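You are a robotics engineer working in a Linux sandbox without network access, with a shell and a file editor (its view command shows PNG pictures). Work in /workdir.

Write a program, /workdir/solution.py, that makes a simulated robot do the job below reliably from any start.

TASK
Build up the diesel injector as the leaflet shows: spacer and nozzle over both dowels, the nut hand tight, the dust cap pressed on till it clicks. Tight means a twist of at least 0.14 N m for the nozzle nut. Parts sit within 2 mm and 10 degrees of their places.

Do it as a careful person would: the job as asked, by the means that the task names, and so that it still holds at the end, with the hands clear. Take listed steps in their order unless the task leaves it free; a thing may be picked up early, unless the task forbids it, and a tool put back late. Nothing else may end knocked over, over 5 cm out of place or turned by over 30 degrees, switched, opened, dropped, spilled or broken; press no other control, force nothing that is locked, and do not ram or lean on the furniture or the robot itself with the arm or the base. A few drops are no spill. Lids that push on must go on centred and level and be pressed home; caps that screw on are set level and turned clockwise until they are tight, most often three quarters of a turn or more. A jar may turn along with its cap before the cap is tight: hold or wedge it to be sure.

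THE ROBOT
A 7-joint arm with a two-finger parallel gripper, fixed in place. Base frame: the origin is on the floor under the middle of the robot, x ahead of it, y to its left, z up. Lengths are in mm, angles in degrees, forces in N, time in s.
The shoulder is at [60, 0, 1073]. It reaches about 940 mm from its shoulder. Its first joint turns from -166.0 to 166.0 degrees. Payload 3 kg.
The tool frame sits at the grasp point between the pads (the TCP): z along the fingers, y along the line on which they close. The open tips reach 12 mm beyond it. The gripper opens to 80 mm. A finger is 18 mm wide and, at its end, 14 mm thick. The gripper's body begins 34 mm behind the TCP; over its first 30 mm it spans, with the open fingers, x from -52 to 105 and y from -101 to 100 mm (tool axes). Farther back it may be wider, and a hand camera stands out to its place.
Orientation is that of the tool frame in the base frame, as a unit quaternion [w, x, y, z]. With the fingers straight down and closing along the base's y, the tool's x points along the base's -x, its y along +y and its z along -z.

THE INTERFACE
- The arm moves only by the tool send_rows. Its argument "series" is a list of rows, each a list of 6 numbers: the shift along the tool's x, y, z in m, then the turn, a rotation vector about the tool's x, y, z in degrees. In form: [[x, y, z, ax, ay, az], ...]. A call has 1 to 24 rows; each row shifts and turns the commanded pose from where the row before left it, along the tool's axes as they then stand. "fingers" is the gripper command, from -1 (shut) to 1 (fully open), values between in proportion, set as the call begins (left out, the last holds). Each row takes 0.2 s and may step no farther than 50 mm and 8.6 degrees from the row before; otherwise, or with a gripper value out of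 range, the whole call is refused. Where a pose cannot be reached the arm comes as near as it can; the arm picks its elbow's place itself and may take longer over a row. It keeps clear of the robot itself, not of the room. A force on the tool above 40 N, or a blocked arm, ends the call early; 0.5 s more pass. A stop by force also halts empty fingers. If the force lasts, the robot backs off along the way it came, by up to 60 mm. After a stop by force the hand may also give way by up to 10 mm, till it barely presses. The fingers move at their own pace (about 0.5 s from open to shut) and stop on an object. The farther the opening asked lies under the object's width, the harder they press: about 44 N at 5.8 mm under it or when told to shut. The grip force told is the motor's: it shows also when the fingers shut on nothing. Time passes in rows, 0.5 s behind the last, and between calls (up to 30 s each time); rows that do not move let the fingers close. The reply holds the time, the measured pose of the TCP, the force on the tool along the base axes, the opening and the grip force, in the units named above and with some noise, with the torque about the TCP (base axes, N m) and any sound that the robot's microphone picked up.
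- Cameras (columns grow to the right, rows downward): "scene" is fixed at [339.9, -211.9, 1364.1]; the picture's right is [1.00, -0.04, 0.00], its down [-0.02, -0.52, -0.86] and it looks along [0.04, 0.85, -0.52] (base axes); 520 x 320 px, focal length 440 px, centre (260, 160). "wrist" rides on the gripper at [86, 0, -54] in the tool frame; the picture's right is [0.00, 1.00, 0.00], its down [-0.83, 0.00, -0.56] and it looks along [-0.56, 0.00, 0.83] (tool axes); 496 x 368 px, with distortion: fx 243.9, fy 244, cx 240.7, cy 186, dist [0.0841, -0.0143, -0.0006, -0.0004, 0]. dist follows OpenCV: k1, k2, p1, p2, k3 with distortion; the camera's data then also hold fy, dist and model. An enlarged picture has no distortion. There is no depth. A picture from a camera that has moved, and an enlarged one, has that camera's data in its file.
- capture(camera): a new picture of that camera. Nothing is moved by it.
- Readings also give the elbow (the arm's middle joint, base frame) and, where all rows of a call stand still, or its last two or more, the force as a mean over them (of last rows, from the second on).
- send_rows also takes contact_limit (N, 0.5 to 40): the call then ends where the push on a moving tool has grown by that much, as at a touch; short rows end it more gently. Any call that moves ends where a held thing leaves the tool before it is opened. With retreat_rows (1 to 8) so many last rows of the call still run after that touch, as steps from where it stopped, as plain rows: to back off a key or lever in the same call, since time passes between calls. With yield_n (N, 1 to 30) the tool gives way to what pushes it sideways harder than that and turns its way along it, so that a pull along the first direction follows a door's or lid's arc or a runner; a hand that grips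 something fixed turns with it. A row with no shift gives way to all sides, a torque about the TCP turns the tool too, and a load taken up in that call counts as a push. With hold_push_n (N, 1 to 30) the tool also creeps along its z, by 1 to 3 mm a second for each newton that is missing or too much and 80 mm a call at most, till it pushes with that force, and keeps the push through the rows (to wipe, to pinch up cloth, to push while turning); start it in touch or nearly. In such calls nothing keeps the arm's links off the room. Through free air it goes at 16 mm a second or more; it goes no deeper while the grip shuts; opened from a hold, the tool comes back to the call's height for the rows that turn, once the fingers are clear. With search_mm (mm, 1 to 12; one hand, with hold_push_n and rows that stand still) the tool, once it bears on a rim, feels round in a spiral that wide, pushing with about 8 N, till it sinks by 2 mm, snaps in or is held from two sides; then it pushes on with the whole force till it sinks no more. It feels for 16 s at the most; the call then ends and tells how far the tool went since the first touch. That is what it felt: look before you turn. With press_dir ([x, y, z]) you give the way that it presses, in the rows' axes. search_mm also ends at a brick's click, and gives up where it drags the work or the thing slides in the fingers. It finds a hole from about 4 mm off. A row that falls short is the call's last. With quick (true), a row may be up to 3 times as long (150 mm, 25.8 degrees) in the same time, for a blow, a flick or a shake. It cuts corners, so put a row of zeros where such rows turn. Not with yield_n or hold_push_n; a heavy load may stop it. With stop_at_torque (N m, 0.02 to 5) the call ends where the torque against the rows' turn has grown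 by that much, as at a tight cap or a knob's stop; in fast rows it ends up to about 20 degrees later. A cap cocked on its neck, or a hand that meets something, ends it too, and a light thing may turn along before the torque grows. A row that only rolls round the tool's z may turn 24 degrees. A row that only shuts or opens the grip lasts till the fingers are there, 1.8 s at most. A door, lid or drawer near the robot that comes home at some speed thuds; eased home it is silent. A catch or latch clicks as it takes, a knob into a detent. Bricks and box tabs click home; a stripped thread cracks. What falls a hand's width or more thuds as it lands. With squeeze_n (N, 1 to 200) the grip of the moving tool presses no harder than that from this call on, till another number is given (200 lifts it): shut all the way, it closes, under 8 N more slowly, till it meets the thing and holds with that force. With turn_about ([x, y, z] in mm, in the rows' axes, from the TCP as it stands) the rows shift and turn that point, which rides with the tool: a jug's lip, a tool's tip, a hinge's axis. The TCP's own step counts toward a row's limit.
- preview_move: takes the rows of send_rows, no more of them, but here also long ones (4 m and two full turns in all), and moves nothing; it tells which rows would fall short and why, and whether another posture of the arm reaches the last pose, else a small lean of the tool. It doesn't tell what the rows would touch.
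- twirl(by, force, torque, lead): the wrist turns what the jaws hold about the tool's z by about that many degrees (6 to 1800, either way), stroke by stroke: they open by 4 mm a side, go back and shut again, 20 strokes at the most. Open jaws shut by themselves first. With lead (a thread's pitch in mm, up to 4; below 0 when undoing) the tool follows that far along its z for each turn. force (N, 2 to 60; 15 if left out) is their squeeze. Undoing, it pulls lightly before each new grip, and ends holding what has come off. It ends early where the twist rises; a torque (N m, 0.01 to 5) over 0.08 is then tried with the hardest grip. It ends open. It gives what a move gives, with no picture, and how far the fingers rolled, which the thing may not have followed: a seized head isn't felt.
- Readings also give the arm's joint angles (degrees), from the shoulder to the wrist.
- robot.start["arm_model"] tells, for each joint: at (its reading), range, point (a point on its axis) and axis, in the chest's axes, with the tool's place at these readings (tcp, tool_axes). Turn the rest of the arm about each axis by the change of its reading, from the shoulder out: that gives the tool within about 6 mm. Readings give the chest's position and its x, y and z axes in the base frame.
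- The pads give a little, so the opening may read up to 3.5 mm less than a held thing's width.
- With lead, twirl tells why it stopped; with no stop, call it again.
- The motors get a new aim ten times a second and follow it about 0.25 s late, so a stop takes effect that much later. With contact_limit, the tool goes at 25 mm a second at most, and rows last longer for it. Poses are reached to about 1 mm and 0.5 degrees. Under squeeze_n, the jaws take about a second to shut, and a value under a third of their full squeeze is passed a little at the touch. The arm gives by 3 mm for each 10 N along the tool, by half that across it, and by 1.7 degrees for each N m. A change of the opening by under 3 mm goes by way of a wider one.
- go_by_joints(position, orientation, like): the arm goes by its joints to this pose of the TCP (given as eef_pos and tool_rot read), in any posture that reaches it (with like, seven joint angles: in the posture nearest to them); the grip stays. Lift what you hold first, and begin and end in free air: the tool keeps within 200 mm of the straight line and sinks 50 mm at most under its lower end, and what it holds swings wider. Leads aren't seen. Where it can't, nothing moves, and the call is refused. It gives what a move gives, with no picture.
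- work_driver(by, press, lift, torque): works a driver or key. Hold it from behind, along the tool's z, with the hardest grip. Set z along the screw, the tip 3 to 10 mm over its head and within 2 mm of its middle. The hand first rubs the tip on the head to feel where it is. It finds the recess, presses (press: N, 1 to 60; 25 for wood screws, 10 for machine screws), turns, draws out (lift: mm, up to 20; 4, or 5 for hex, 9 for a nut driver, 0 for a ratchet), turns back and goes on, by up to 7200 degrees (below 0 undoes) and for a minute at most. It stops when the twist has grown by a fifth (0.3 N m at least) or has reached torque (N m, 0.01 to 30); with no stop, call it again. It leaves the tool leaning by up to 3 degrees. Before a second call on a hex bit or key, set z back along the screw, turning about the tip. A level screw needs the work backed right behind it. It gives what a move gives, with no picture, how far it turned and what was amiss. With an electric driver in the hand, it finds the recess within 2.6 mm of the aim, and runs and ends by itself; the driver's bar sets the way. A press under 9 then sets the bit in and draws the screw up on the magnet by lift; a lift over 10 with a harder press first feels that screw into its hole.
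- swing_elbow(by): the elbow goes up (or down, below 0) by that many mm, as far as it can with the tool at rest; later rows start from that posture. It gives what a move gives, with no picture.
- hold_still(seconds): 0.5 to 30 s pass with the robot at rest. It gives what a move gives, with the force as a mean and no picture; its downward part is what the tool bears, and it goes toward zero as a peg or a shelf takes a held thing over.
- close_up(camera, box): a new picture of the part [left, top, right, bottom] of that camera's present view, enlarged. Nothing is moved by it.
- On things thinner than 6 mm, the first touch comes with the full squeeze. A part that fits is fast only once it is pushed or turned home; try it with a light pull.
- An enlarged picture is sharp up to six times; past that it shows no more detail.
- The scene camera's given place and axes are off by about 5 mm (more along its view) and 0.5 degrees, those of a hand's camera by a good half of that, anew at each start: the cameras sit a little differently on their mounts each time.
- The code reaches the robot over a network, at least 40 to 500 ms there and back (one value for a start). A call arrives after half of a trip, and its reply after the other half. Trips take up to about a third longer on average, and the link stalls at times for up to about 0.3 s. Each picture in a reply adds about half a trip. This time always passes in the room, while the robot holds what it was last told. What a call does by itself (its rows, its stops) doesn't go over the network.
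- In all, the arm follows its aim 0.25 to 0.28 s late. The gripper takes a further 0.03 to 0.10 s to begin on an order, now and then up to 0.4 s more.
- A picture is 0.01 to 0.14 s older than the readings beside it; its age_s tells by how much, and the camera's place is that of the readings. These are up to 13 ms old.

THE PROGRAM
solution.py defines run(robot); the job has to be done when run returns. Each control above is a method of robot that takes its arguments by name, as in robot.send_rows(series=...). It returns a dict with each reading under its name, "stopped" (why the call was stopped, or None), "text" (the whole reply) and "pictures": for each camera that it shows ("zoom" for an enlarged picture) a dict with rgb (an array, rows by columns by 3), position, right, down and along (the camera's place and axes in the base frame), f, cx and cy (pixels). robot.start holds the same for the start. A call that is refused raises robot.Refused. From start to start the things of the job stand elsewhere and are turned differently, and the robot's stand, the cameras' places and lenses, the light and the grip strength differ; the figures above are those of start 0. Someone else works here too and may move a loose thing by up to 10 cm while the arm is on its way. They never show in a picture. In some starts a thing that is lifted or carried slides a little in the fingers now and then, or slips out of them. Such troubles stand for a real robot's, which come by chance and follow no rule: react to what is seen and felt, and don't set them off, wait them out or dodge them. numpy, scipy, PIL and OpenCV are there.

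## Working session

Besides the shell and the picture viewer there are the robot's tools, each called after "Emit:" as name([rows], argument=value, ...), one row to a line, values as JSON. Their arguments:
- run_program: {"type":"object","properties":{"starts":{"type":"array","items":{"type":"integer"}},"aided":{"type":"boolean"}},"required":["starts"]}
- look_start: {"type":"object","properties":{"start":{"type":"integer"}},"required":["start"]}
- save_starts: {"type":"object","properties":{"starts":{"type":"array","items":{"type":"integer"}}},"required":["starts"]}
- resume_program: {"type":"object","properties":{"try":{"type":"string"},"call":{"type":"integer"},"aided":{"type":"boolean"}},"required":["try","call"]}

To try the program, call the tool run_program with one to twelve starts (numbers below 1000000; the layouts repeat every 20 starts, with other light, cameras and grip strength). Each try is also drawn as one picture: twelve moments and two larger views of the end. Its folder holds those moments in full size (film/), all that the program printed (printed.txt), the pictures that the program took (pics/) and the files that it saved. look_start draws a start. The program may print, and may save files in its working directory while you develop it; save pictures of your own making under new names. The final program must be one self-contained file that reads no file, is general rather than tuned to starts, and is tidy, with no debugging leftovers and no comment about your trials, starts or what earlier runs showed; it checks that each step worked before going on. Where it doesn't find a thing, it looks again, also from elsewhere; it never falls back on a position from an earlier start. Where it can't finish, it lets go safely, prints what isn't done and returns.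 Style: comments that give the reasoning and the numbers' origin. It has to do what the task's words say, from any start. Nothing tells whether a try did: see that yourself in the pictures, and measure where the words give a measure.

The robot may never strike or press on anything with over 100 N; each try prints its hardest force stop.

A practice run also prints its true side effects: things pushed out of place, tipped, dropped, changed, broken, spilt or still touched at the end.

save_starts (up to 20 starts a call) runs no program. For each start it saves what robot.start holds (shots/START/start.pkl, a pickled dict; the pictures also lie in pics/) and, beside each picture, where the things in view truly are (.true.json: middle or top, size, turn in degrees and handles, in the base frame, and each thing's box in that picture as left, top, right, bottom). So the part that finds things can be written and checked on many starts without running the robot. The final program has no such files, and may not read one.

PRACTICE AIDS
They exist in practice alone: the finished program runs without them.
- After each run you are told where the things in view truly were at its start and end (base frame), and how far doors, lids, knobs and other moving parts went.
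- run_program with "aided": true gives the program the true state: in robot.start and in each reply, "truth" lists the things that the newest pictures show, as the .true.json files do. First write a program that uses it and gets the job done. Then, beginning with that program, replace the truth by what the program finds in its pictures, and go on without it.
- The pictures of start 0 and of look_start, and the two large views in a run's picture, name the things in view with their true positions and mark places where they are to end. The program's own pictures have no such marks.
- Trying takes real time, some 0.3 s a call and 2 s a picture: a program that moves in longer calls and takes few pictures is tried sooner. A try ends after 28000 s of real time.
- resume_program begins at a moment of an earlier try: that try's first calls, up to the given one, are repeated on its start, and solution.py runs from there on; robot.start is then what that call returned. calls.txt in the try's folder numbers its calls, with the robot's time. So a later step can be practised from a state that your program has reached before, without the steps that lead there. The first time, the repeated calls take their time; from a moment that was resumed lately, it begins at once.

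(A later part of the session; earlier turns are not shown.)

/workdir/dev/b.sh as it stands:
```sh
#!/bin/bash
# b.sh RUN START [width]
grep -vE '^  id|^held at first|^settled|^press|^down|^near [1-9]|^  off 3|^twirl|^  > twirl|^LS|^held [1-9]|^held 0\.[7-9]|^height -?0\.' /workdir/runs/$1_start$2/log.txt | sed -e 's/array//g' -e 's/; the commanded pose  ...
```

```bash
cd /workdir; for s in 21 53 64 68; do echo == $s; dev/b.sh 026 $s 140 | grep -vE '^on injector.* (0\.[7-9]|1\.)|^above home -?0|^above 1\.[0-9]* 1|TOUCH|^untw|open 80'; done
```

```text
== 21
survey 42.8 0 [(spacer, [578, 396, 745], 0), (nozzle, [768, 164, 759], 0), (nut, [738, 48, 762], 0), (dust cap, [514, -7, 753], 0)]
choose 23.8 32.0 wrist 44 lean 0 open 30 pen 0.0 strain 0.0
above -0.28 -0.0 dust cap [-1.25 -3.71 8.65] 0
survey 122.0 0 [(spacer, [640, 383, 745], 0), (nozzle, [768, 164, 759], 0), (nut, [739, 48, 762], 0), (dust cap, [514, -7, 753], 0)]
choose 19.8 32.0 wrist 44 lean 0 open 30 pen 0.0 strain 0.0
grip [ 88 -22 41 -29] 17.1 [ 0.69 0.02 14.18] at [639.85 383.62 740.12] 25.1 0
DONE spacer 192.6
survey 204.0 0 [(nozzle, [768, 164, 759], 0), (nut, [739, 48, 762], 0), (dust cap, [514, -7, 753], 0)]
choose 12.7 31.7 wrist 17 lean 0 open 26 pen 0.0 strain 0.3
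grip [ 79 -4 45 -14] 7.7 [-0.37 0.02 28.4 ] at [768.5 164.74 740. ] -161.7 0
 > send_rows 241.9 stopped in row 8: the held thing left the tool None [0.8, -0.2, 0.1] 0.1
survey 248.6 0 [(nozzle, [786, 102, 747], 101), (nut, [738, 48, 762], 0), (dust cap, [514, -7, 753], 0)]
choose 7.7 -2.6 wrist 18 lean 0 open 68 pen 30.0 strain 0.3
grip [ 75 -2 46 -17] 37.1 [-0.99 18.42 3.88] at [777.89 119.91 751.07] 41.0 102
choose 17.2 -9.2 wrist -31 lean 10 open 49 pen 40.4 strain 0.8
 > send_rows 313.1 stopped in row 7: the held thing left the tool None [-0.3, 0.6, 2] 0.0
survey 320.2 0 [(nozzle, [808, 84, 748], 99), (nut, [738, 48, 762], 0), (dust cap, [514, -8, 753], 0)]
choose 5.1 4.0 wrist -13 lean -10 open 50 pen 20.5 strain 0.6
near 0.99 [ 0.2 0.13 -0.16]
grip [80 -4 33 15] 36.9 [ 0.73 18.43 3.58] at [810.31 104.17 751.28] 4.7 101
choose 14.7 -11.3 wrist -21 lean 22 open 49 pen 42.6 strain 0.7
put down [122 6 50 16] [529.38 153.95 756.14] 99.6330592390426
survey 406.4 0 [(nozzle, [527, 152, 747], 101), (nut, [739, 48, 762], 0), (dust cap, [514, -7, 753], 0)]
choose 9.8 21.6 wrist 63 lean -25 open 30 pen 8.1 strain 0.2
grip [ 134 79 22 -135] 6.7 [-19.95 -0.01 17.86] at [530.81 171.15 751.01] -31.6 101
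choose 14.5 22.6 wrist 80 lean 58 open 26 pen 9.0 strain 0.4
 > send_rows 460.8 stopped in row 7: the held thing left the tool None [-1.1, -0.9, 3.1] 0.0
survey 469.1 0 [(nozzle, [552, 176, 748], 102), (nut, [739, 48, 762], 0), (dust cap, [514, -7, 753], 0)]
choose 12.7 11.5 wrist 95 lean 0 open 50 pen 20.0 strain 0.5
grip [130 -4 19 -90] 37.6 [ -0.67 -18.38 3.86] at [569.7 183.31 751.08] -81.4 102
choose 19.3 -5.6 wrist 16 lean 1 open 50 pen 37.3 strain 0.3
put down [137 9 21 -21] [524.96 154.01 755.3 ] 102.08684561838956
survey 547.8 0 [(nozzle, [523, 153, 747], 102), (nut, [739, 48, 762], 0), (dust cap, [514, -7, 753], 0)]
choose 15.7 25.2 wrist -77 lean -33 open 30 pen 5.6 strain 1.2
grip [137 18 16 88] 6.9 [-18.66 -0.02 19.59] at [532.97 137.51 750.9 ] 27.9 102
choose 12.3 19.3 wrist 83 lean 58 open 26 pen 12.3 strain 0.4
 > send_rows 610.3 stopped in row 1: the held thing left the tool None [0.2, 0.4, 0] 0.5
survey 618.5 0 [(nozzle, [514, 157, 747], 102), (nut, [738, 48, 762], 0), (dust cap, [514, -7, 753], 0)]
choose 16.1 24.0 wrist -91 lean -33 open 30 pen 5.7 strain 2.3
grip [132 29 29 91] 7.3 [-18.33 0. 18.72] at [519.33 139.99 751.03] -152.0 102
choose 11.9 19.0 wrist 110 lean 58 open 26 pen 12.2 strain 0.6
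put down [136 -44 28 -41] [519.59 161.99 767.26] 10.662725147521893
survey 703.6 0 [(nozzle, [525, 156, 758], 0), (nut, [739, 48, 762], 0), (dust cap, [514, -7, 753], 0)]
choose 28.9 31.5 wrist -6 lean 0 open 26 pen 0.0 strain 0.5
grip [137 -5 17 12] 7.7 [-0.46 -0.04 28.52] at [525.44 156.5 739.58] -10.0 0
DONE nozzle 769.6
survey 777.4 0 [(nut, [739, 48, 762], 0), (dust cap, [514, -7, 753], 0)]
choose 10.7 24.5 wrist 26 lean 12 open 39 pen 6.0 strain 0.2
grip [ 82 -14 58 -16] 23.8 [-6.41 -0.03 31.58] at [737.71 48.54 740.48] -1.5 0
 > send_rows 813.7 stopped in row 9: the held thing left the tool None [-1.3, 0, 0.8] 0.0
survey 972.7 1 [(nut, [775, 53, 754], 96), (dust cap, [514, -7, 753], 0)]
choose 11.9 8.8 wrist 159 lean -1 open 39 pen 22.0 strain 1.1
grip [ 86 -28 45 -144] 26.0 [-1.5 0. -1.03] at [754.19 59.55 754.96] 135.6 95
choose 24.0 -5.6 wrist -71 lean 4 open 39 pen 36.4 strain 1.2
put down [136 -4 21 73] [536.95 136.84 754.24] 90.0368517125567
survey 1047.5 0 [(nut, [522, 155, 753], 94), (dust cap, [514, -7, 753], 0)]
choose 16.4 27.9 wrist -75 lean -33 open 39 pen 2.9 strain 1.2
grip [138 19 14 86] 27.0 [-24.63 -0. 17.08] at [533.88 136.24 754.38] -5.7 93
choose 16.9 20.8 wrist 86 lean 55 open 39 pen 10.8 strain 0.4
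put down [125 -22 49 -48] [524.99 156.24 771.38] 5.409035298278282
survey 1122.6 0 [(nut, [524, 157, 763], 0), (dust cap, [514, -7, 754], 0)]
choose 20.6 31.9 wrist 52 lean 0 open 39 pen 0.0 strain 0.1
grip [132 -67 40 -7] 23.8 [ 0.22 -0.06 34.66] at [524.22 157.42 740.14] 40.3 0
above home 6.67
DONE nut 1284.0
survey 1291.5 0 [(dust cap, [514, -7, 753], 0)]
choose 37.2 32.0 wrist 41 lean 0 open 34 pen 0.0 strain 0.0
grip [141 36 16 -67] 19.8 [ 0.79 0.01 16.35] at [513.77 -6.69 740.66] 0.0 0
height -1.38
DONE dust cap 1336.4
== 53
survey 39.4 0 [(spacer, [787, 90, 745], 0), (nozzle, [776, 18, 759], 0), (nut, [530, 47, 763], 0), (dust cap, [600, -31, 754], 0)]
choose 13.1 31.8 wrist 25 lean 0 open 30 pen 0.0 strain 0.2
above -0.29 -0.0 dust cap [1.84 4.7 7.86] 0
survey 68.7 0 [(spacer, [812, 185, 745], 0), (nozzle, [776, 18, 759], 0), (nut, [531, 47, 763], 0), (dust cap, [600, -31, 754], 0)]
choose 16.3 25.6 wrist 5 lean -12 open 30 pen 6.0 strain 0.4
grip [ 74 -26 35 9] 17.1 [ 2.79 -0.01 14.95] at [810.28 186.3 739.8 ] -132.6 0
DONE spacer 140.7
survey 149.2 0 [(nozzle, [776, 18, 759], 0), (nut, [531, 46, 763], 0), (dust cap, [600, -31, 754], 0)]
choose 15.7 31.1 wrist 134 lean 0 open 26 pen 0.0 strain 0.9
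grip [ 83 -4 43 -132] 7.9 [-0.38 0.07 26.92] at [774.39 20.08 739.58] -44.6 0
 > send_rows 183.2 stopped in row 7: the held thing left the tool thud [0.3, 0.3, 0.8] 0.0
survey 190.0 0 [(nozzle, [771, 55, 748], 102), (nut, [531, 47, 763], 0), (dust cap, [600, -31, 754], 0)]
choose 13.7 11.1 wrist 131 lean 0 open 50 pen 20.0 strain 0.9
grip [ 83 -3 42 -130] 37.1 [ 0.34 18.44 3.55] at [757.02 44.34 750.65] 136.7 102
choose 24.3 -5.0 wrist 141 lean -2 open 49 pen 36.1 strain 1.0
put down [ 122 5 28 -148] [ 557.6 -266.03 754.46] 101.24278651560256
survey 259.2 0 [(nozzle, [561, -270, 749], 101), (nut, [531, 47, 763], 0), (dust cap, [600, -31, 754], 0)]
choose 11.8 22.9 wrist 57 lean 40 open 30 pen 8.8 strain 0.1
grip [ 97 -35 68 -29] 7.3 [16.15 0.01 21.16] at [ 545.29 -279.64 751.08] 118.4 102
choose 27.8 23.4 wrist 58 lean -41 open 26 pen 8.5 strain 0.1
put down [132 10 9 -95] [ 550.54 -270.58 769.8 ] 20.88702736863796
survey 329.1 0 [(nozzle, [550, -272, 758], 0), (nut, [530, 47, 763], 0), (dust cap, [600, -31, 754], 0)]
choose 26.6 31.6 wrist 5 lean 0 open 26 pen 0.0 strain 0.4
grip [123 16 25 -17] 7.9 [-0.58 -0.11 26.27] at [ 550.69 -269.9 739.23] 136.4 0
 > send_rows 357.4 None thud [-0.6, 0.8, -0.3] 0.0
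 > send_rows 358.2 stopped in row 1: the held thing left the tool None [-0.8, -0.5, 1.1] 0.0
survey 364.1 0 [(nozzle, [548, -271, 759], 0), (nut, [531, 47, 763], 0), (dust cap, [600, -31, 754], 0)]
choose 28.6 31.7 wrist 15 lean 0 open 26 pen 0.0 strain 0.3
grip [123 16 24 -29] 8.1 [ 0.55 -0.07 25.93] at [ 547.6 -268.78 739.67] 149.0 0
 > send_rows 393.2 stopped in row 8: the held thing left the tool None [0.5, 0.5, 1.4] 0.0
survey 399.1 0 [(nozzle, [579, -265, 748], 101), (nut, [530, 47, 763], 0), (dust cap, [600, -31, 754], 0)]
choose 13.7 23.1 wrist 30 lean 40 open 30 pen 8.8 strain 0.1
grip [ 81 -9 80 -24] 7.2 [16.57 -0. 21.1 ] at [ 560.81 -265.3 751.12] 77.8 102
choose 36.0 21.4 wrist 73 lean -41 open 26 pen 10.3 strain 0.3
put down [ 123 48 33 -129] [ 552.17 -271.84 769.96] 20.54156670066425
survey 470.4 0 [(nozzle, [551, -276, 758], 0), (nut, [531, 47, 763], 0), (dust cap, [600, -31, 754], 0)]
choose 26.7 32.0 wrist 43 lean 0 open 26 pen 0.0 strain 0.0
grip [122 17 25 -57] 7.7 [-0.47 -0.04 27.24] at [ 551.37 -274.32 739.76] 26.1 0
DONE nozzle 523.3
survey 530.4 0 [(nut, [530, 46, 763], 0), (dust cap, [600, -31, 754], 0)]
choose 36.3 31.6 wrist 8 lean 0 open 39 pen 0.0 strain 0.4
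grip [141 1 15 -8] 23.8 [-0.08 0.04 32.68] at [529.63 47.4 740.12] 42.5 0
above home 6.54
DONE nut 684.4
survey 691.3 0 [(dust cap, [600, -31, 754], 0)]
choose 12.9 32.0 wrist 43 lean 0 open 34 pen 0.0 strain 0.0
grip [125 33 24 -66] 20.7 [-0.91 0.05 16.26] at [599.68 -29.61 739.84] -0.0 0
height -1.41
DONE dust cap 729.2
== 64
closer 0.57 dust cap [848. 119. 754.]
survey 124.7 0 [(spacer, [560, 221, 745], 0), (nozzle, [682, 44, 759], 0), (nut, [853, -116, 766], 0), (dust cap, [848, 118, 754], 0)]
choose 41.2 32.0 wrist 43 lean 0 open 30 pen 0.0 strain 0.0
grip [125 -7 22 -35] 17.0 [ 1.59 0.01 14.73] at [560.09 221.76 740.28] 94.1 0
DONE spacer 186.0
closer 0.66 dust cap [848. 120. 754.]
survey 279.8 0 [(nozzle, [682, 44, 759], 0), (nut, [853, -116, 766], 0), (dust cap, [848, 118, 754], 0)]
choose 13.1 31.8 wrist 21 lean 0 open 26 pen 0.0 strain 0.2
grip [109 6 31 -25] 8.0 [-0.17 -0.02 28.56] at [681.56 44.72 739.64] 4.7 0
DONE nozzle 329.7
survey 409.3 1 [(nut, [853, -116, 766], 0), (dust cap, [850, 119, 754], 0)]
choose 7.5 15.0 wrist -4 lean -24 open 39 pen 12.0 strain 0.5
grip [77 0 20 8] 23.8 [13.65 0.08 30.41] at [ 851. -116.33 744.27] 14.8 0
above home 6.17
DONE nut 576.9
survey 646.4 1 [(dust cap, [850, 119, 754], 0)]
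choose 12.7 4.1 wrist 142 lean 0 open 34 pen 0.0 strain 27.9
grip [ 34 -26 68 -135] 20.2 [-1.18 -0.02 17.39] at [847.84 118.51 740.41] 0.0 0
 > send_rows 699.6 None snap [-1.5, 1, 9.1] 20.1
DONE dust cap 705.8
== 68
survey 46.0 0 [(spacer, [567, 612, 745], 0), (nozzle, [524, 352, 758], 0), (nut, [673, 500, 761], 0), (dust cap, [552, 261, 753], 0)]
choose 5.5 2.6 wrist -34 lean -24 open 24 pen 21.0 strain 1.9
above 0.95 0.95 spacer [-1.26 -2.33 -0.05] 0
near 0.35 [ 0. 0.03 -0.42]
survey 103.2 0 [(spacer, [568, 612, 745], 0), (nozzle, [524, 352, 758], 0), (nut, [673, 500, 761], 0), (dust cap, [552, 261, 754], 0)]
choose 5.8 2.8 wrist 147 lean 24 open 24 pen 21.0 strain 2.0
grip [ 69 -47 34 -111] 16.6 [-9.61 0.01 12.92] at [565.88 609.68 739.5 ] 103.4 0
DONE spacer 168.8
survey 175.0 0 [(nozzle, [525, 352, 759], 0), (nut, [673, 500, 761], 0), (dust cap, [552, 261, 754], 0)]
choose 8.9 28.8 wrist 36 lean 0 open 26 pen 0.0 strain 0.1
grip [118 -4 26 -30] 7.6 [ 0.59 -0.1 26.77] at [522.99 351.48 739.43] 90.3 0
 > send_rows 205.4 stopped in row 8: the held thing left the tool None [-0.4, 1, 0.9] 0.3
survey 210.7 0 [(nozzle, [524, 354, 758], 0), (nut, [673, 500, 761], 0), (dust cap, [552, 261, 754], 0)]
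choose 9.4 29.2 wrist 31 lean 0 open 26 pen 0.0 strain 0.1
grip [118 -6 26 -24] 7.7 [ 0.44 0.1 26.67] at [522.56 352.64 739.83] 85.1 0
DONE nozzle 267.4
survey 274.8 0 [(nut, [672, 500, 761], 0), (dust cap, [552, 261, 754], 0)]
choose 12.9 20.7 wrist 27 lean -12 open 39 pen 6.0 strain 5.3
above -0.57 -0.0 dust cap [ 1.62 4.95 -7.98] 0
survey 299.3 0 [(nut, [720, 437, 762], 0), (dust cap, [552, 261, 754], 0)]
choose 12.0 19.9 wrist 32 lean -24 open 39 pen 12.0 strain 0.1
grip [ 79 6 22 -40] 23.9 [13.2 0.01 31.89] at [717.35 434.86 740. ] 31.7 0
 > send_rows 333.2 stopped in row 8: the held thing left the tool None [0.9, 0.5, 0.3] 0.0
survey 339.1 0 [(nut, [695, 410, 752], 95), (dust cap, [552, 261, 754], 0)]
choose 10.6 1.6 wrist 29 lean -1 open 39 pen 19.2 strain 9.8
grip [ 64 -8 51 -24] 26.4 [-10.84 0.01 -1.27] at [704.18 426.82 754.43] 84.2 95
choose 16.7 0.2 wrist 74 lean 4 open 39 pen 31.5 strain 0.3
put down [126 -24 28 -50] [398.09 419.36 754.04] 90.09277698700318
survey 417.0 0 [(nut, [405, 409, 754], 96), (dust cap, [552, 261, 754], 0)]
choose 14.1 28.1 wrist 75 lean -33 open 39 pen 3.6 strain 0.3
grip [ 126 61 26 -135] 26.8 [-23.41 0. 17.58] at [393.58 427.87 754.7 ] 137.3 95
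choose 30.1 29.0 wrist 74 lean 55 open 39 pen 2.8 strain 0.3
 > send_rows 471.8 stopped in row 7: the held thing left the tool thud [-1.7, 0, -1.5] 0.0
survey 478.9 0 [(nut, [263, 589, 753], 96), (dust cap, [552, 261, 753], 0)]
choose 16.3 28.3 wrist 60 lean -33 open 39 pen 3.5 strain 0.2
grip [ 113 63 20 -120] 26.9 [-24.59 -0.01 18.39] at [249.24 605.43 754.87] 103.3 95
choose 23.2 29.1 wrist 65 lean 55 open 39 pen 2.8 strain 0.2
put down [ 90 -11 79 -44] [291.48 522.69 772.26] 7.0141531480478285
survey 551.0 0 [(nut, [294, 523, 762], 0), (dust cap, [552, 261, 754], 0)]
choose 53.4 31.9 wrist 39 lean 0 open 39 pen 0.0 strain 0.1
grip [120 -22 28 -19] 24.3 [-0.02 -0.1 33.49] at [292.82 522.88 739.21] 9.5 0
above home 7.16
DONE nut 722.4
survey 728.5 0 [(dust cap, [552, 261, 754], 0)]
choose 16.8 31.8 wrist 25 lean 0 open 34 pen 0.0 strain 0.2
grip [123 -2 22 -21] 20.3 [ 0.62 -0.02 16.52] at [551.03 260.2 739.77] -0.0 0
 > send_rows 756.5 stopped in row 10: the held thing left the tool thud [-0.7, 0.2, 0.2] 0.0
on injector dust cap 0.07 [ 0.15 -2.07 26.05] 0.1 0.0
on injector dust cap 0.06 [ 0.01 -1.75 25.96] 2.4 0.0
survey 773.0 0 [(dust cap, [345, 384, 751], 91)]
choose 30.6 29.2 wrist 105 lean -33 open 35 pen 2.2 strain 0.6
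grip [ 130 42 39 -146] 20.2 [-11.8 -0. 13.54] at [331.91 389.34 750.59] 149.6 92
choose 12.4 28.1 wrist 104 lean 49 open 34 pen 3.3 strain 0.6
put down [126 -24 31 -57] [382.75 428.51 759.66] 9.788720537701977
survey 837.0 0 [(dust cap, [384, 429, 754], 0)]
choose 31.0 32.0 wrist 42 lean 0 open 34 pen 0.0 strain 0.0
grip [127 -18 21 -24] 19.9 [-0.93 0.09 17.36] at [383.49 428.16 739.93] -0.0 0
 > send_rows 883.6 None snap [-3.6, -2.6, 8.7] 19.9
DONE dust cap 889.4
```

```bash
cd /workdir && for s in 31 58 59 60 75 52 54 63; do echo == $s; dev/b.sh 026 $s 140 | grep -vE '^on injector.* (0\.[7-9]|1\.)|^above home -?0|^above 1\.[0-9]* 1|TOUCH|^untw|^choose|^grip|snap' | sed -e 's/^\(survey [0-9.]* [0-9] .\{0,40\}\).*/\1/'; done; grep -h "above home" runs/026_*/log.txt | awk '{print $3}' | sort -n | tr '\n' ' '
```

```text
== 31
survey 46.7 0 [(spacer, [126, 402, 745], 0), (nozzle, 
above -0.31 -0.0 dust cap [ 5.18 13.75 8.06] 0
survey 77.5 0 [(spacer, [73, 485, 746], 0), (nozzle, [
 > send_rows 122.6 None thud [-1.1, -0.2, -0.8] 0.5
 > send_rows 123.5 stopped in row 1: the held thing left the tool None [-0.1, -1, 2.3] 0.5
closer 0.74 spacer [357. 469. 757.]
closer 0.68 spacer [436. 390. 757.]
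survey 219.3 1 [(spacer, [107, 518, 745], 0), (nozzle, 
DONE spacer 269.0
survey 275.3 0 [(nozzle, [330, 235, 759], 0), (nut, [37
DONE nozzle 324.0
survey 331.1 0 [(nut, [372, 217, 763], 0), (dust cap, [
 > send_rows 353.0 stopped in row 7: the held thing left the tool None [0.7, 1, -0.8] 0.0
survey 358.3 0 [(nut, [374, 221, 762], 0), (dust cap, [
above home 6.21
DONE nut 522.0
survey 531.0 0 [(dust cap, [408, 265, 754], 0)]
DONE dust cap 587.1
== 58
survey 39.1 0 [(spacer, [473, 102, 745], 0), (nozzle, 
DONE spacer 85.9
survey 94.2 0 [(nozzle, [445, -17, 759], 0), (nut, [39
 > send_rows 122.1 stopped in row 8: the held thing left the tool None [-1.8, 0.1, 1] 0.1
survey 126.9 0 [(nozzle, [439, 25, 747], 102), (nut, [3
put down [142 28 3 -96] [435.05 336. 770.01] 25.291199891295193
survey 190.0 0 [(nozzle, [436, 328, 758], 0), (nut, [39
DONE nozzle 246.6
survey 253.4 0 [(nut, [396, 15, 763], 0), (dust cap, [3
above -0.6 -0.0 dust cap [ 15.29 -2.13 -10.02] 0
survey 275.3 0 [(nut, [470, -13, 763], 0), (dust cap, [
near 0.98 [ 0.36 0.2 -0.14]
above home 6.15
DONE nut 433.5
survey 442.1 0 [(dust cap, [393, -47, 753], 0)]
DONE dust cap 491.7
== 59
survey 40.6 0 [(spacer, [341, 459, 745], 0), (nozzle, 
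 > send_rows 74.9 None thud [-1.3, -0.3, -0.8] 0.0
on injector spacer -0.17 [ 0.2 -0.78 -0.05] 3.2 -81.5
survey 92.7 0 [(spacer, [418, 522, 757], 0), (nozzle, 
held 0.66 [ 2.47 0.44 18.38] [-0.01 -0.01 0.2 ]
DONE spacer 167.3
survey 172.7 0 [(nozzle, [410, 664, 759], 0), (nut, [43
DONE nozzle 215.2
survey 224.3 0 [(nut, [438, 428, 763], 0), (dust cap, [
 > send_rows 246.1 None thud [1.5, -0.3, 0.2] 0.0
 > send_rows 246.9 stopped in row 1: the held thing left the tool None [0, 0.5, -0.5] 0.0
survey 252.2 0 [(nut, [339, 566, 758], 99), (dust cap, 
above 0.63 1.2 nut [ 0.34 1.28 -5.59] 93
put down [118 -18 34 -32] [293.11 526.25 754.56] 88.79039514570017
survey 321.3 0 [(nut, [298, 514, 754], 94), (dust cap, 
put down [ 93 -42 84 -32] [295.74 517.53 772.15] 10.630543771634866
survey 385.1 0 [(nut, [291, 520, 763], 0), (dust cap, [
above home 6.83
DONE nut 540.9
survey 547.3 0 [(dust cap, [599, 303, 758], 0)]
DONE dust cap 587.8
== 60
survey 54.3 0 [(spacer, [448, 409, 744], 0), (nozzle, 
above home 1.01
DONE spacer 123.0
survey 130.9 0 [(nozzle, [509, 630, 758], 0), (nut, [38
DONE nozzle 190.9
survey 198.7 0 [(nut, [389, 480, 762], 0), (dust cap, [
above home 6.74
above home 1.32
DONE nut 386.7
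survey 394.2 0 [(dust cap, [639, 492, 754], 0)]
above -0.27 -0.0 dust cap [18.21 7.75 -0.99] 0
closer 0.51 dust cap [603. 562. 753.]
survey 482.2 0 [(dust cap, [599, 559, 753], 0)]
DONE dust cap 542.8
== 75
survey 43.6 0 [(spacer, [288, 430, 745], 0), (nozzle, 
DONE spacer 102.0
survey 108.3 0 [(nozzle, [292, 798, 758], 0), (nut, [35
DONE nozzle 160.7
survey 235.6 1 [(nut, [353, 311, 763], 0), (dust cap, [
survey 328.9 1 [(nut, [353, 311, 763], 0), (dust cap, [
above home 5.91
DONE nut 489.4
survey 551.7 1 [(dust cap, [497, 582, 754], 0)]
DONE dust cap 601.7
== 52
survey 43.9 0 [(spacer, [280, 708, 749], 0), (nozzle, 
DONE spacer 110.4
survey 120.7 0 [(nozzle, [436, 579, 759], 0), (nut, [57
DONE nozzle 178.9
survey 186.9 0 [(nut, [579, 458, 762], 0), (dust cap, [
above home 6.69
DONE nut 361.0
survey 368.1 0 [(dust cap, [280, 390, 753], 0)]
DONE dust cap 421.5
== 54
survey 42.1 0 [(spacer, [472, 283, 745], 0), (nozzle, 
DONE spacer 91.6
survey 97.5 0 [(nozzle, [391, 617, 763], 0), (nut, [46
DONE nozzle 159.9
survey 169.7 0 [(nut, [467, 565, 762], 0), (dust cap, [
above home 6.09
DONE nut 339.9
survey 346.5 0 [(dust cap, [409, 309, 754], 0)]
DONE dust cap 402.4
== 63
survey 42.5 0 [(spacer, [323, 599, 745], 0), (nozzle, 
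DONE spacer 134.9
survey 146.3 0 [(nozzle, [122, 453, 759], 0), (nut, [43
DONE nozzle 195.1
survey 203.5 0 [(nut, [431, 566, 762], 0), (dust cap, [
above home 5.93
DONE nut 370.8
survey 381.1 0 [(dust cap, [552, 315, 757], 0)]
near 0.85 [0.28 0.56 0.17]
DONE dust cap 436.2
-0.79 -0.62 -0.56 -0.42 -0.42 -0.33 -0.31 -0.25 -0.23 -0.16 -0.16 -0.15 -0.13 -0.13 -0.07 -0.01 -0.01 0.01 0.04 0.05 0.07 0.09 0.11 0.14 0.19 0.2 0.21 0.21 0.21 0.22 0.22 0.25 0.26 0.27 0.3 0.31 0.42 0.51 0.57 0.65 0.66 0.67 0.68 0.84 0.91 0.92 1.01 1.32 5.91 5.93 6.09 6.15 6.17 6.21 6.54 6.67 6.69 6.74 6.83 7.16 
```

```bash
cd /workdir && ls src && wc -l src/* && cat build.sh && cat src/10_geometry.py src/20_shapes.py
```

```text
10_geometry.py
20_shapes.py
30_vision.py
40_arm.py
50_fixture.py
60_bench.py
65_finding.py
68_grips.py
70_job.py
   93 src/10_geometry.py
  127 src/20_shapes.py
  247 src/30_vision.py
  236 src/40_arm.py
   93 src/50_fixture.py
  158 src/60_bench.py
  101 src/65_finding.py
   93 src/68_grips.py
  462 src/70_job.py
 1610 total
#!/bin/bash
# dev build: with log lines (written to log.txt); "final": log lines stripped
cd /workdir
if [ "$1" = final ]; then cat src/[1-8]*.py | grep -vE '^\s*(if .*: )?log\(' > solution.py
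else cat src/[1-8]*.py dev/log.py $@ > solution.py; fi
python3 -m py_compile solution.py && wc -l solution.py
from collections import namedtuple
from itertools import combinations, product

import cv2
import numpy as np
from scipy.spatial import KDTree
from scipy.spatial.distance import cdist
from scipy.spatial.transform import Rotation

UP = np.array([0.0, 0.0, 1.0])
FULL_OPENING = 80.0
FINGERTIP = 12.0        # how far the fingers reach beyond the TCP
FINGER_HALF = 9.0       # half a finger's width


# ---------------------------------------------------------------- geometry
# Lengths are in mm and angles in degrees. A pose is a 4 x 4 matrix.

def pose(position=(0, 0, 0), turn=(0, 0, 0)):
    """The pose with this position and this rotation vector."""
    result = np.eye(4)
    result[:3, :3] = Rotation.from_rotvec(np.radians(turn)).as_matrix()
    result[:3, 3] = position
    return result


def upright(position, yaw=0.0):
    return pose(position, (0, 0, yaw))


def hand_down(position, heading, lean=0.0):
    """The tool pose with the fingers down and the camera's side toward heading.

    It leans about the line on which the fingers close; above 0 the camera's side rises.
    """
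    return upright(position, heading) @ pose(turn=(180, 0, 0)) @ pose(turn=(0, lean, 0))


def moved(frame, shift=(0, 0, 0), turn=(0, 0, 0)):
    """The frame shifted, and turned about its own origin, along the base axes."""
    result = pose(frame[:3, 3] + shift, turn)
    result[:3, :3] = result[:3, :3] @ frame[:3, :3]
    return result


def apply(frame, points):
    return np.asarray(points, float) @ frame[:3, :3].T + frame[:3, 3]


def inverse(frame):
    return np.linalg.inv(frame)


def turn_of(matrix):
    return np.degrees(Rotation.from_matrix(matrix[:3, :3]).as_rotvec())


def angle_between(a, b):
    return length(turn_of(inverse(a) @ b))


def difference(a, b):
    """How unlike two poses are, with a degree counted as a millimetre."""
    return length((a - b)[:3, 3]) + angle_between(a, b)


def bearing(vector):
    return np.degrees(np.arctan2(vector[1], vector[0]))


def yaw_of(frame):
    return bearing(frame[:3, 0])


def tilt_of(frame):
    return np.degrees(np.arccos(np.clip(frame[2, 2], -1, 1)))


def toward(heading):
    return np.array([np.cos(np.radians(heading)), np.sin(np.radians(heading)), 0.0])


def wrap(angle, period=360.0):
    return (angle + period / 2) % period - period / 2


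def length(vector):
    return np.linalg.norm(vector, axis=-1)


def unit(vector):
    return vector / np.maximum(length(vector), 1e-9)[..., None]


# ---------------------------------------------------------------- the parts

class Shape:
    """The edges that a turned part shows. Its z is its axis, its x the line of its holes.

    solids: (x of the axis, [(radius, z), ...]) for each body of revolution
    rings: (x of the middle, radius, z) for each sharp circular edge
    hexagon: (radius over the corners, lower z, upper z); its flats face along x
    period: the turn about z after which it looks the same
    """

    def __init__(self, solids, rings, hexagon=None, period=None):
        self.solids = [(x, np.array(profile, float)) for x, profile in solids]
        self.hexagon = hexagon
        self.period = period
        self.radius = max(abs(x) + profile[:, 0].max() for x, profile in self.solids)
        self.height = max(profile[-1, 1] for _, profile in self.solids)
        self.sharp = [self._ring(*ring) for ring in rings]
        if hexagon:
            radius, low, high = hexagon
            corners = [radius * toward(30 + 60 * k) for k in range(7)]
            for a, b in zip(corners, corners[1:]):
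                self.sharp += [self._line(a + low * UP, a + high * UP),
                               self._line(a + low * UP, b + low * UP),
                               self._line(a + high * UP, b + high * UP)]
        self.points = np.vstack([self._ring(x, radius, z)[0][::4]
                                 for x, profile in self.solids for radius, z in profile])

    @staticmethod
    def _ring(x, radius, z):
        # A small hole gets half as many points as a rim: it alone tells the turn.
        count = 64 if radius > 3 else 32
        angle = (np.arange(count) + 0.5) * 2 * np.pi / count
        return (np.c_[x + radius * np.cos(angle), radius * np.sin(angle), np.full(count, z)],
                np.c_[-np.sin(angle), np.cos(angle), np.zeros(count)])

    @staticmethod
    def _line(a, b):
        count = max(3, int(length(b - a)))
        share = (np.arange(count)[:, None] + 0.5) / count
        return a + share * (b - a), np.tile(unit(b - a), (count, 1))

    def _outlines(self, eye):
        """The lines along which the cylinders and cones curve away from the eye."""
        for x, profile in self.solids:
            axis = np.array([x, 0.0, 0.0])
            distance, heading = length((eye - axis)[:2]), bearing(eye - axis)
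            for (r0, z0), (r1, z1) in zip(profile, profile[1:]):
                if z1 - z0 < 1.5:
                    continue
                cosine = (r0 + (r1 - r0) * (eye[2] - z0) / (z1 - z0)) / max(distance, 1e-6)
                if abs(cosine) < 1:
                    for side in (-1, 1):
                        out = toward(heading + side * np.degrees(np.arccos(cosine)))
                        yield self._line(axis + r0 * out + z0 * UP, axis + r1 * out + z1 * UP)

    def hides(self, points, eye):
        """Which points have the part between themselves and the eye."""
        way = points[:, None] + unit(eye - points)[:, None] * np.geomspace(0.3, 60, 30)[:, None]
        x, y, z = way[..., 0], way[..., 1], way[..., 2]
        inside = np.zeros(x.shape, bool)
        for middle, profile in self.solids:
            radius = np.interp(z, profile[:, 1], profile[:, 0], left=0, right=0)
            inside |= np.hypot(x - middle, y) < radius - 0.05
        if self.hexagon:
            radius, low, high = self.hexagon
            across = np.abs(way @ np.array([toward(a) for a in (0, 60, 120)]).T).max(-1)
            inside |= (across < radius * np.sqrt(3) / 2 - 0.05) & (z > low) & (z < high)
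        return inside.any(1)

    def edges(self, eye):
        """Points on the edges that the eye sees, and their directions, in the part's frame."""
        points, directions = map(np.vstack, zip(*self.sharp, *self._outlines(eye)))
        seen = ~self.hides(points, eye)
        return points[seen], directions[seen]


# All sizes were measured in enlarged pictures of the hand camera, to about 0.1 mm.
PITCH_RADIUS = 6.12     # from the axis to each dowel and each dowel hole
DOWEL_HEIGHT = 17.3


def dowel_holes(z):
    return [(side * PITCH_RADIUS, 1.62, z) for side in (-1, 1)]


# The injector body has its origin in the middle of its top face, the others in their foot.
BODY = Shape(
    solids=[(0, [(10.4, -11), (10.4, -1.15), (9.3, 0)])]
    + [(side * PITCH_RADIUS, [(1.25, 0), (1.25, 15.6), (0.1, DOWEL_HEIGHT)]) for side in (-1, 1)],
    rings=[(0, 10.4, -1.15), (0, 9.3, 0), (0, 1.97, 0)], period=180)
SPACER = Shape(
    solids=[(0, [(8.5, 0), (9, 0.5), (9, 9.5), (8.5, 10)])],
    rings=[(0, 8.5, 0), (0, 9, 0.5), (0, 9, 9.5), (0, 8.5, 10)] + dowel_holes(0) + dowel_holes(10),
    period=180)
NOZZLE = Shape(
    solids=[(0, [(9, 0), (9, 10.5), (8.5, 11), (4.3, 11.01), (4.3, 34.1), (1.5, 37), (0.8, 37.6)])],
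    rings=[(0, 8.5, 0), (0, 9, 0.4), (0, 9, 10.5), (0, 8.5, 11), (0, 4.3, 34.1)]
    + dowel_holes(0) + dowel_holes(11), period=180)
NUT = Shape(
    solids=[(0, [(13.4, 0), (13.4, 17.3), (11.8, 18.5), (11.8, 37.3), (11.2, 38), (8, 38.01),
                 (8, 44), (7, 45)])],
    rings=[(0, 11.1, 0), (0, 12.9, 0), (0, 13.4, 0.5), (0, 13.4, 17.3), (0, 12, 37.3), (0, 8, 44),
           (0, 7, 45), (0, 4.77, 45)],
    hexagon=(13.8, 18.7, 36.7), period=60)
CAP = Shape(
    solids=[(0, [(11.4, 0), (11.4, 1.8), (10.4, 2.2), (10.2, 24.8), (9.05, 26.4)])],
    rings=[(0, 8.2, 0), (0, 11.4, 0), (0, 11.4, 1.8), (0, 10.4, 2.2), (0, 10.2, 24.8),
           (0, 9.05, 26.4)])


# grip: the TCP's height over the foot. The fingertips reach 12 further: they just clear what the
#     spacer stands on, the nut's skirt and the cap's lip. The nozzle is held by its stem.
# width: that of the part where it is held
# entry, seat, home: the foot's height over the body's face where the fit gets close (on the
#     dowels, the nozzle's stem, the nut's collar), where the part comes to rest, and where it is
#     once it is screwed or pressed down
# slope: by how much its top end droops when it lies on its side
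# handle: where along its axis it is best taken then
# steady: from what tilt it falls back on its foot: 0.8 of that at which its weight is over the rim
Part = namedtuple("Part", "name shape grip width entry seat home slope handle steady")
SPACER_PART, NOZZLE_PART, NUT_PART, CAP_PART = PARTS = (
    Part("spacer", SPACER, 14.2, 18, DOWEL_HEIGHT, 0.0, 0.0, 0, 9, 48),
    Part("nozzle", NOZZLE, 27.0, 14, DOWEL_HEIGHT, 10.0, 10.0, 11, 27, 29),
    Part("nut", NUT, 33.0, 27, 10.0, -5.9, -12.3, 3, 30, 25),
    Part("dust cap", CAP, 17.0, 22, 32.7, 27.5, 26.1, 3, 18, 30))
```

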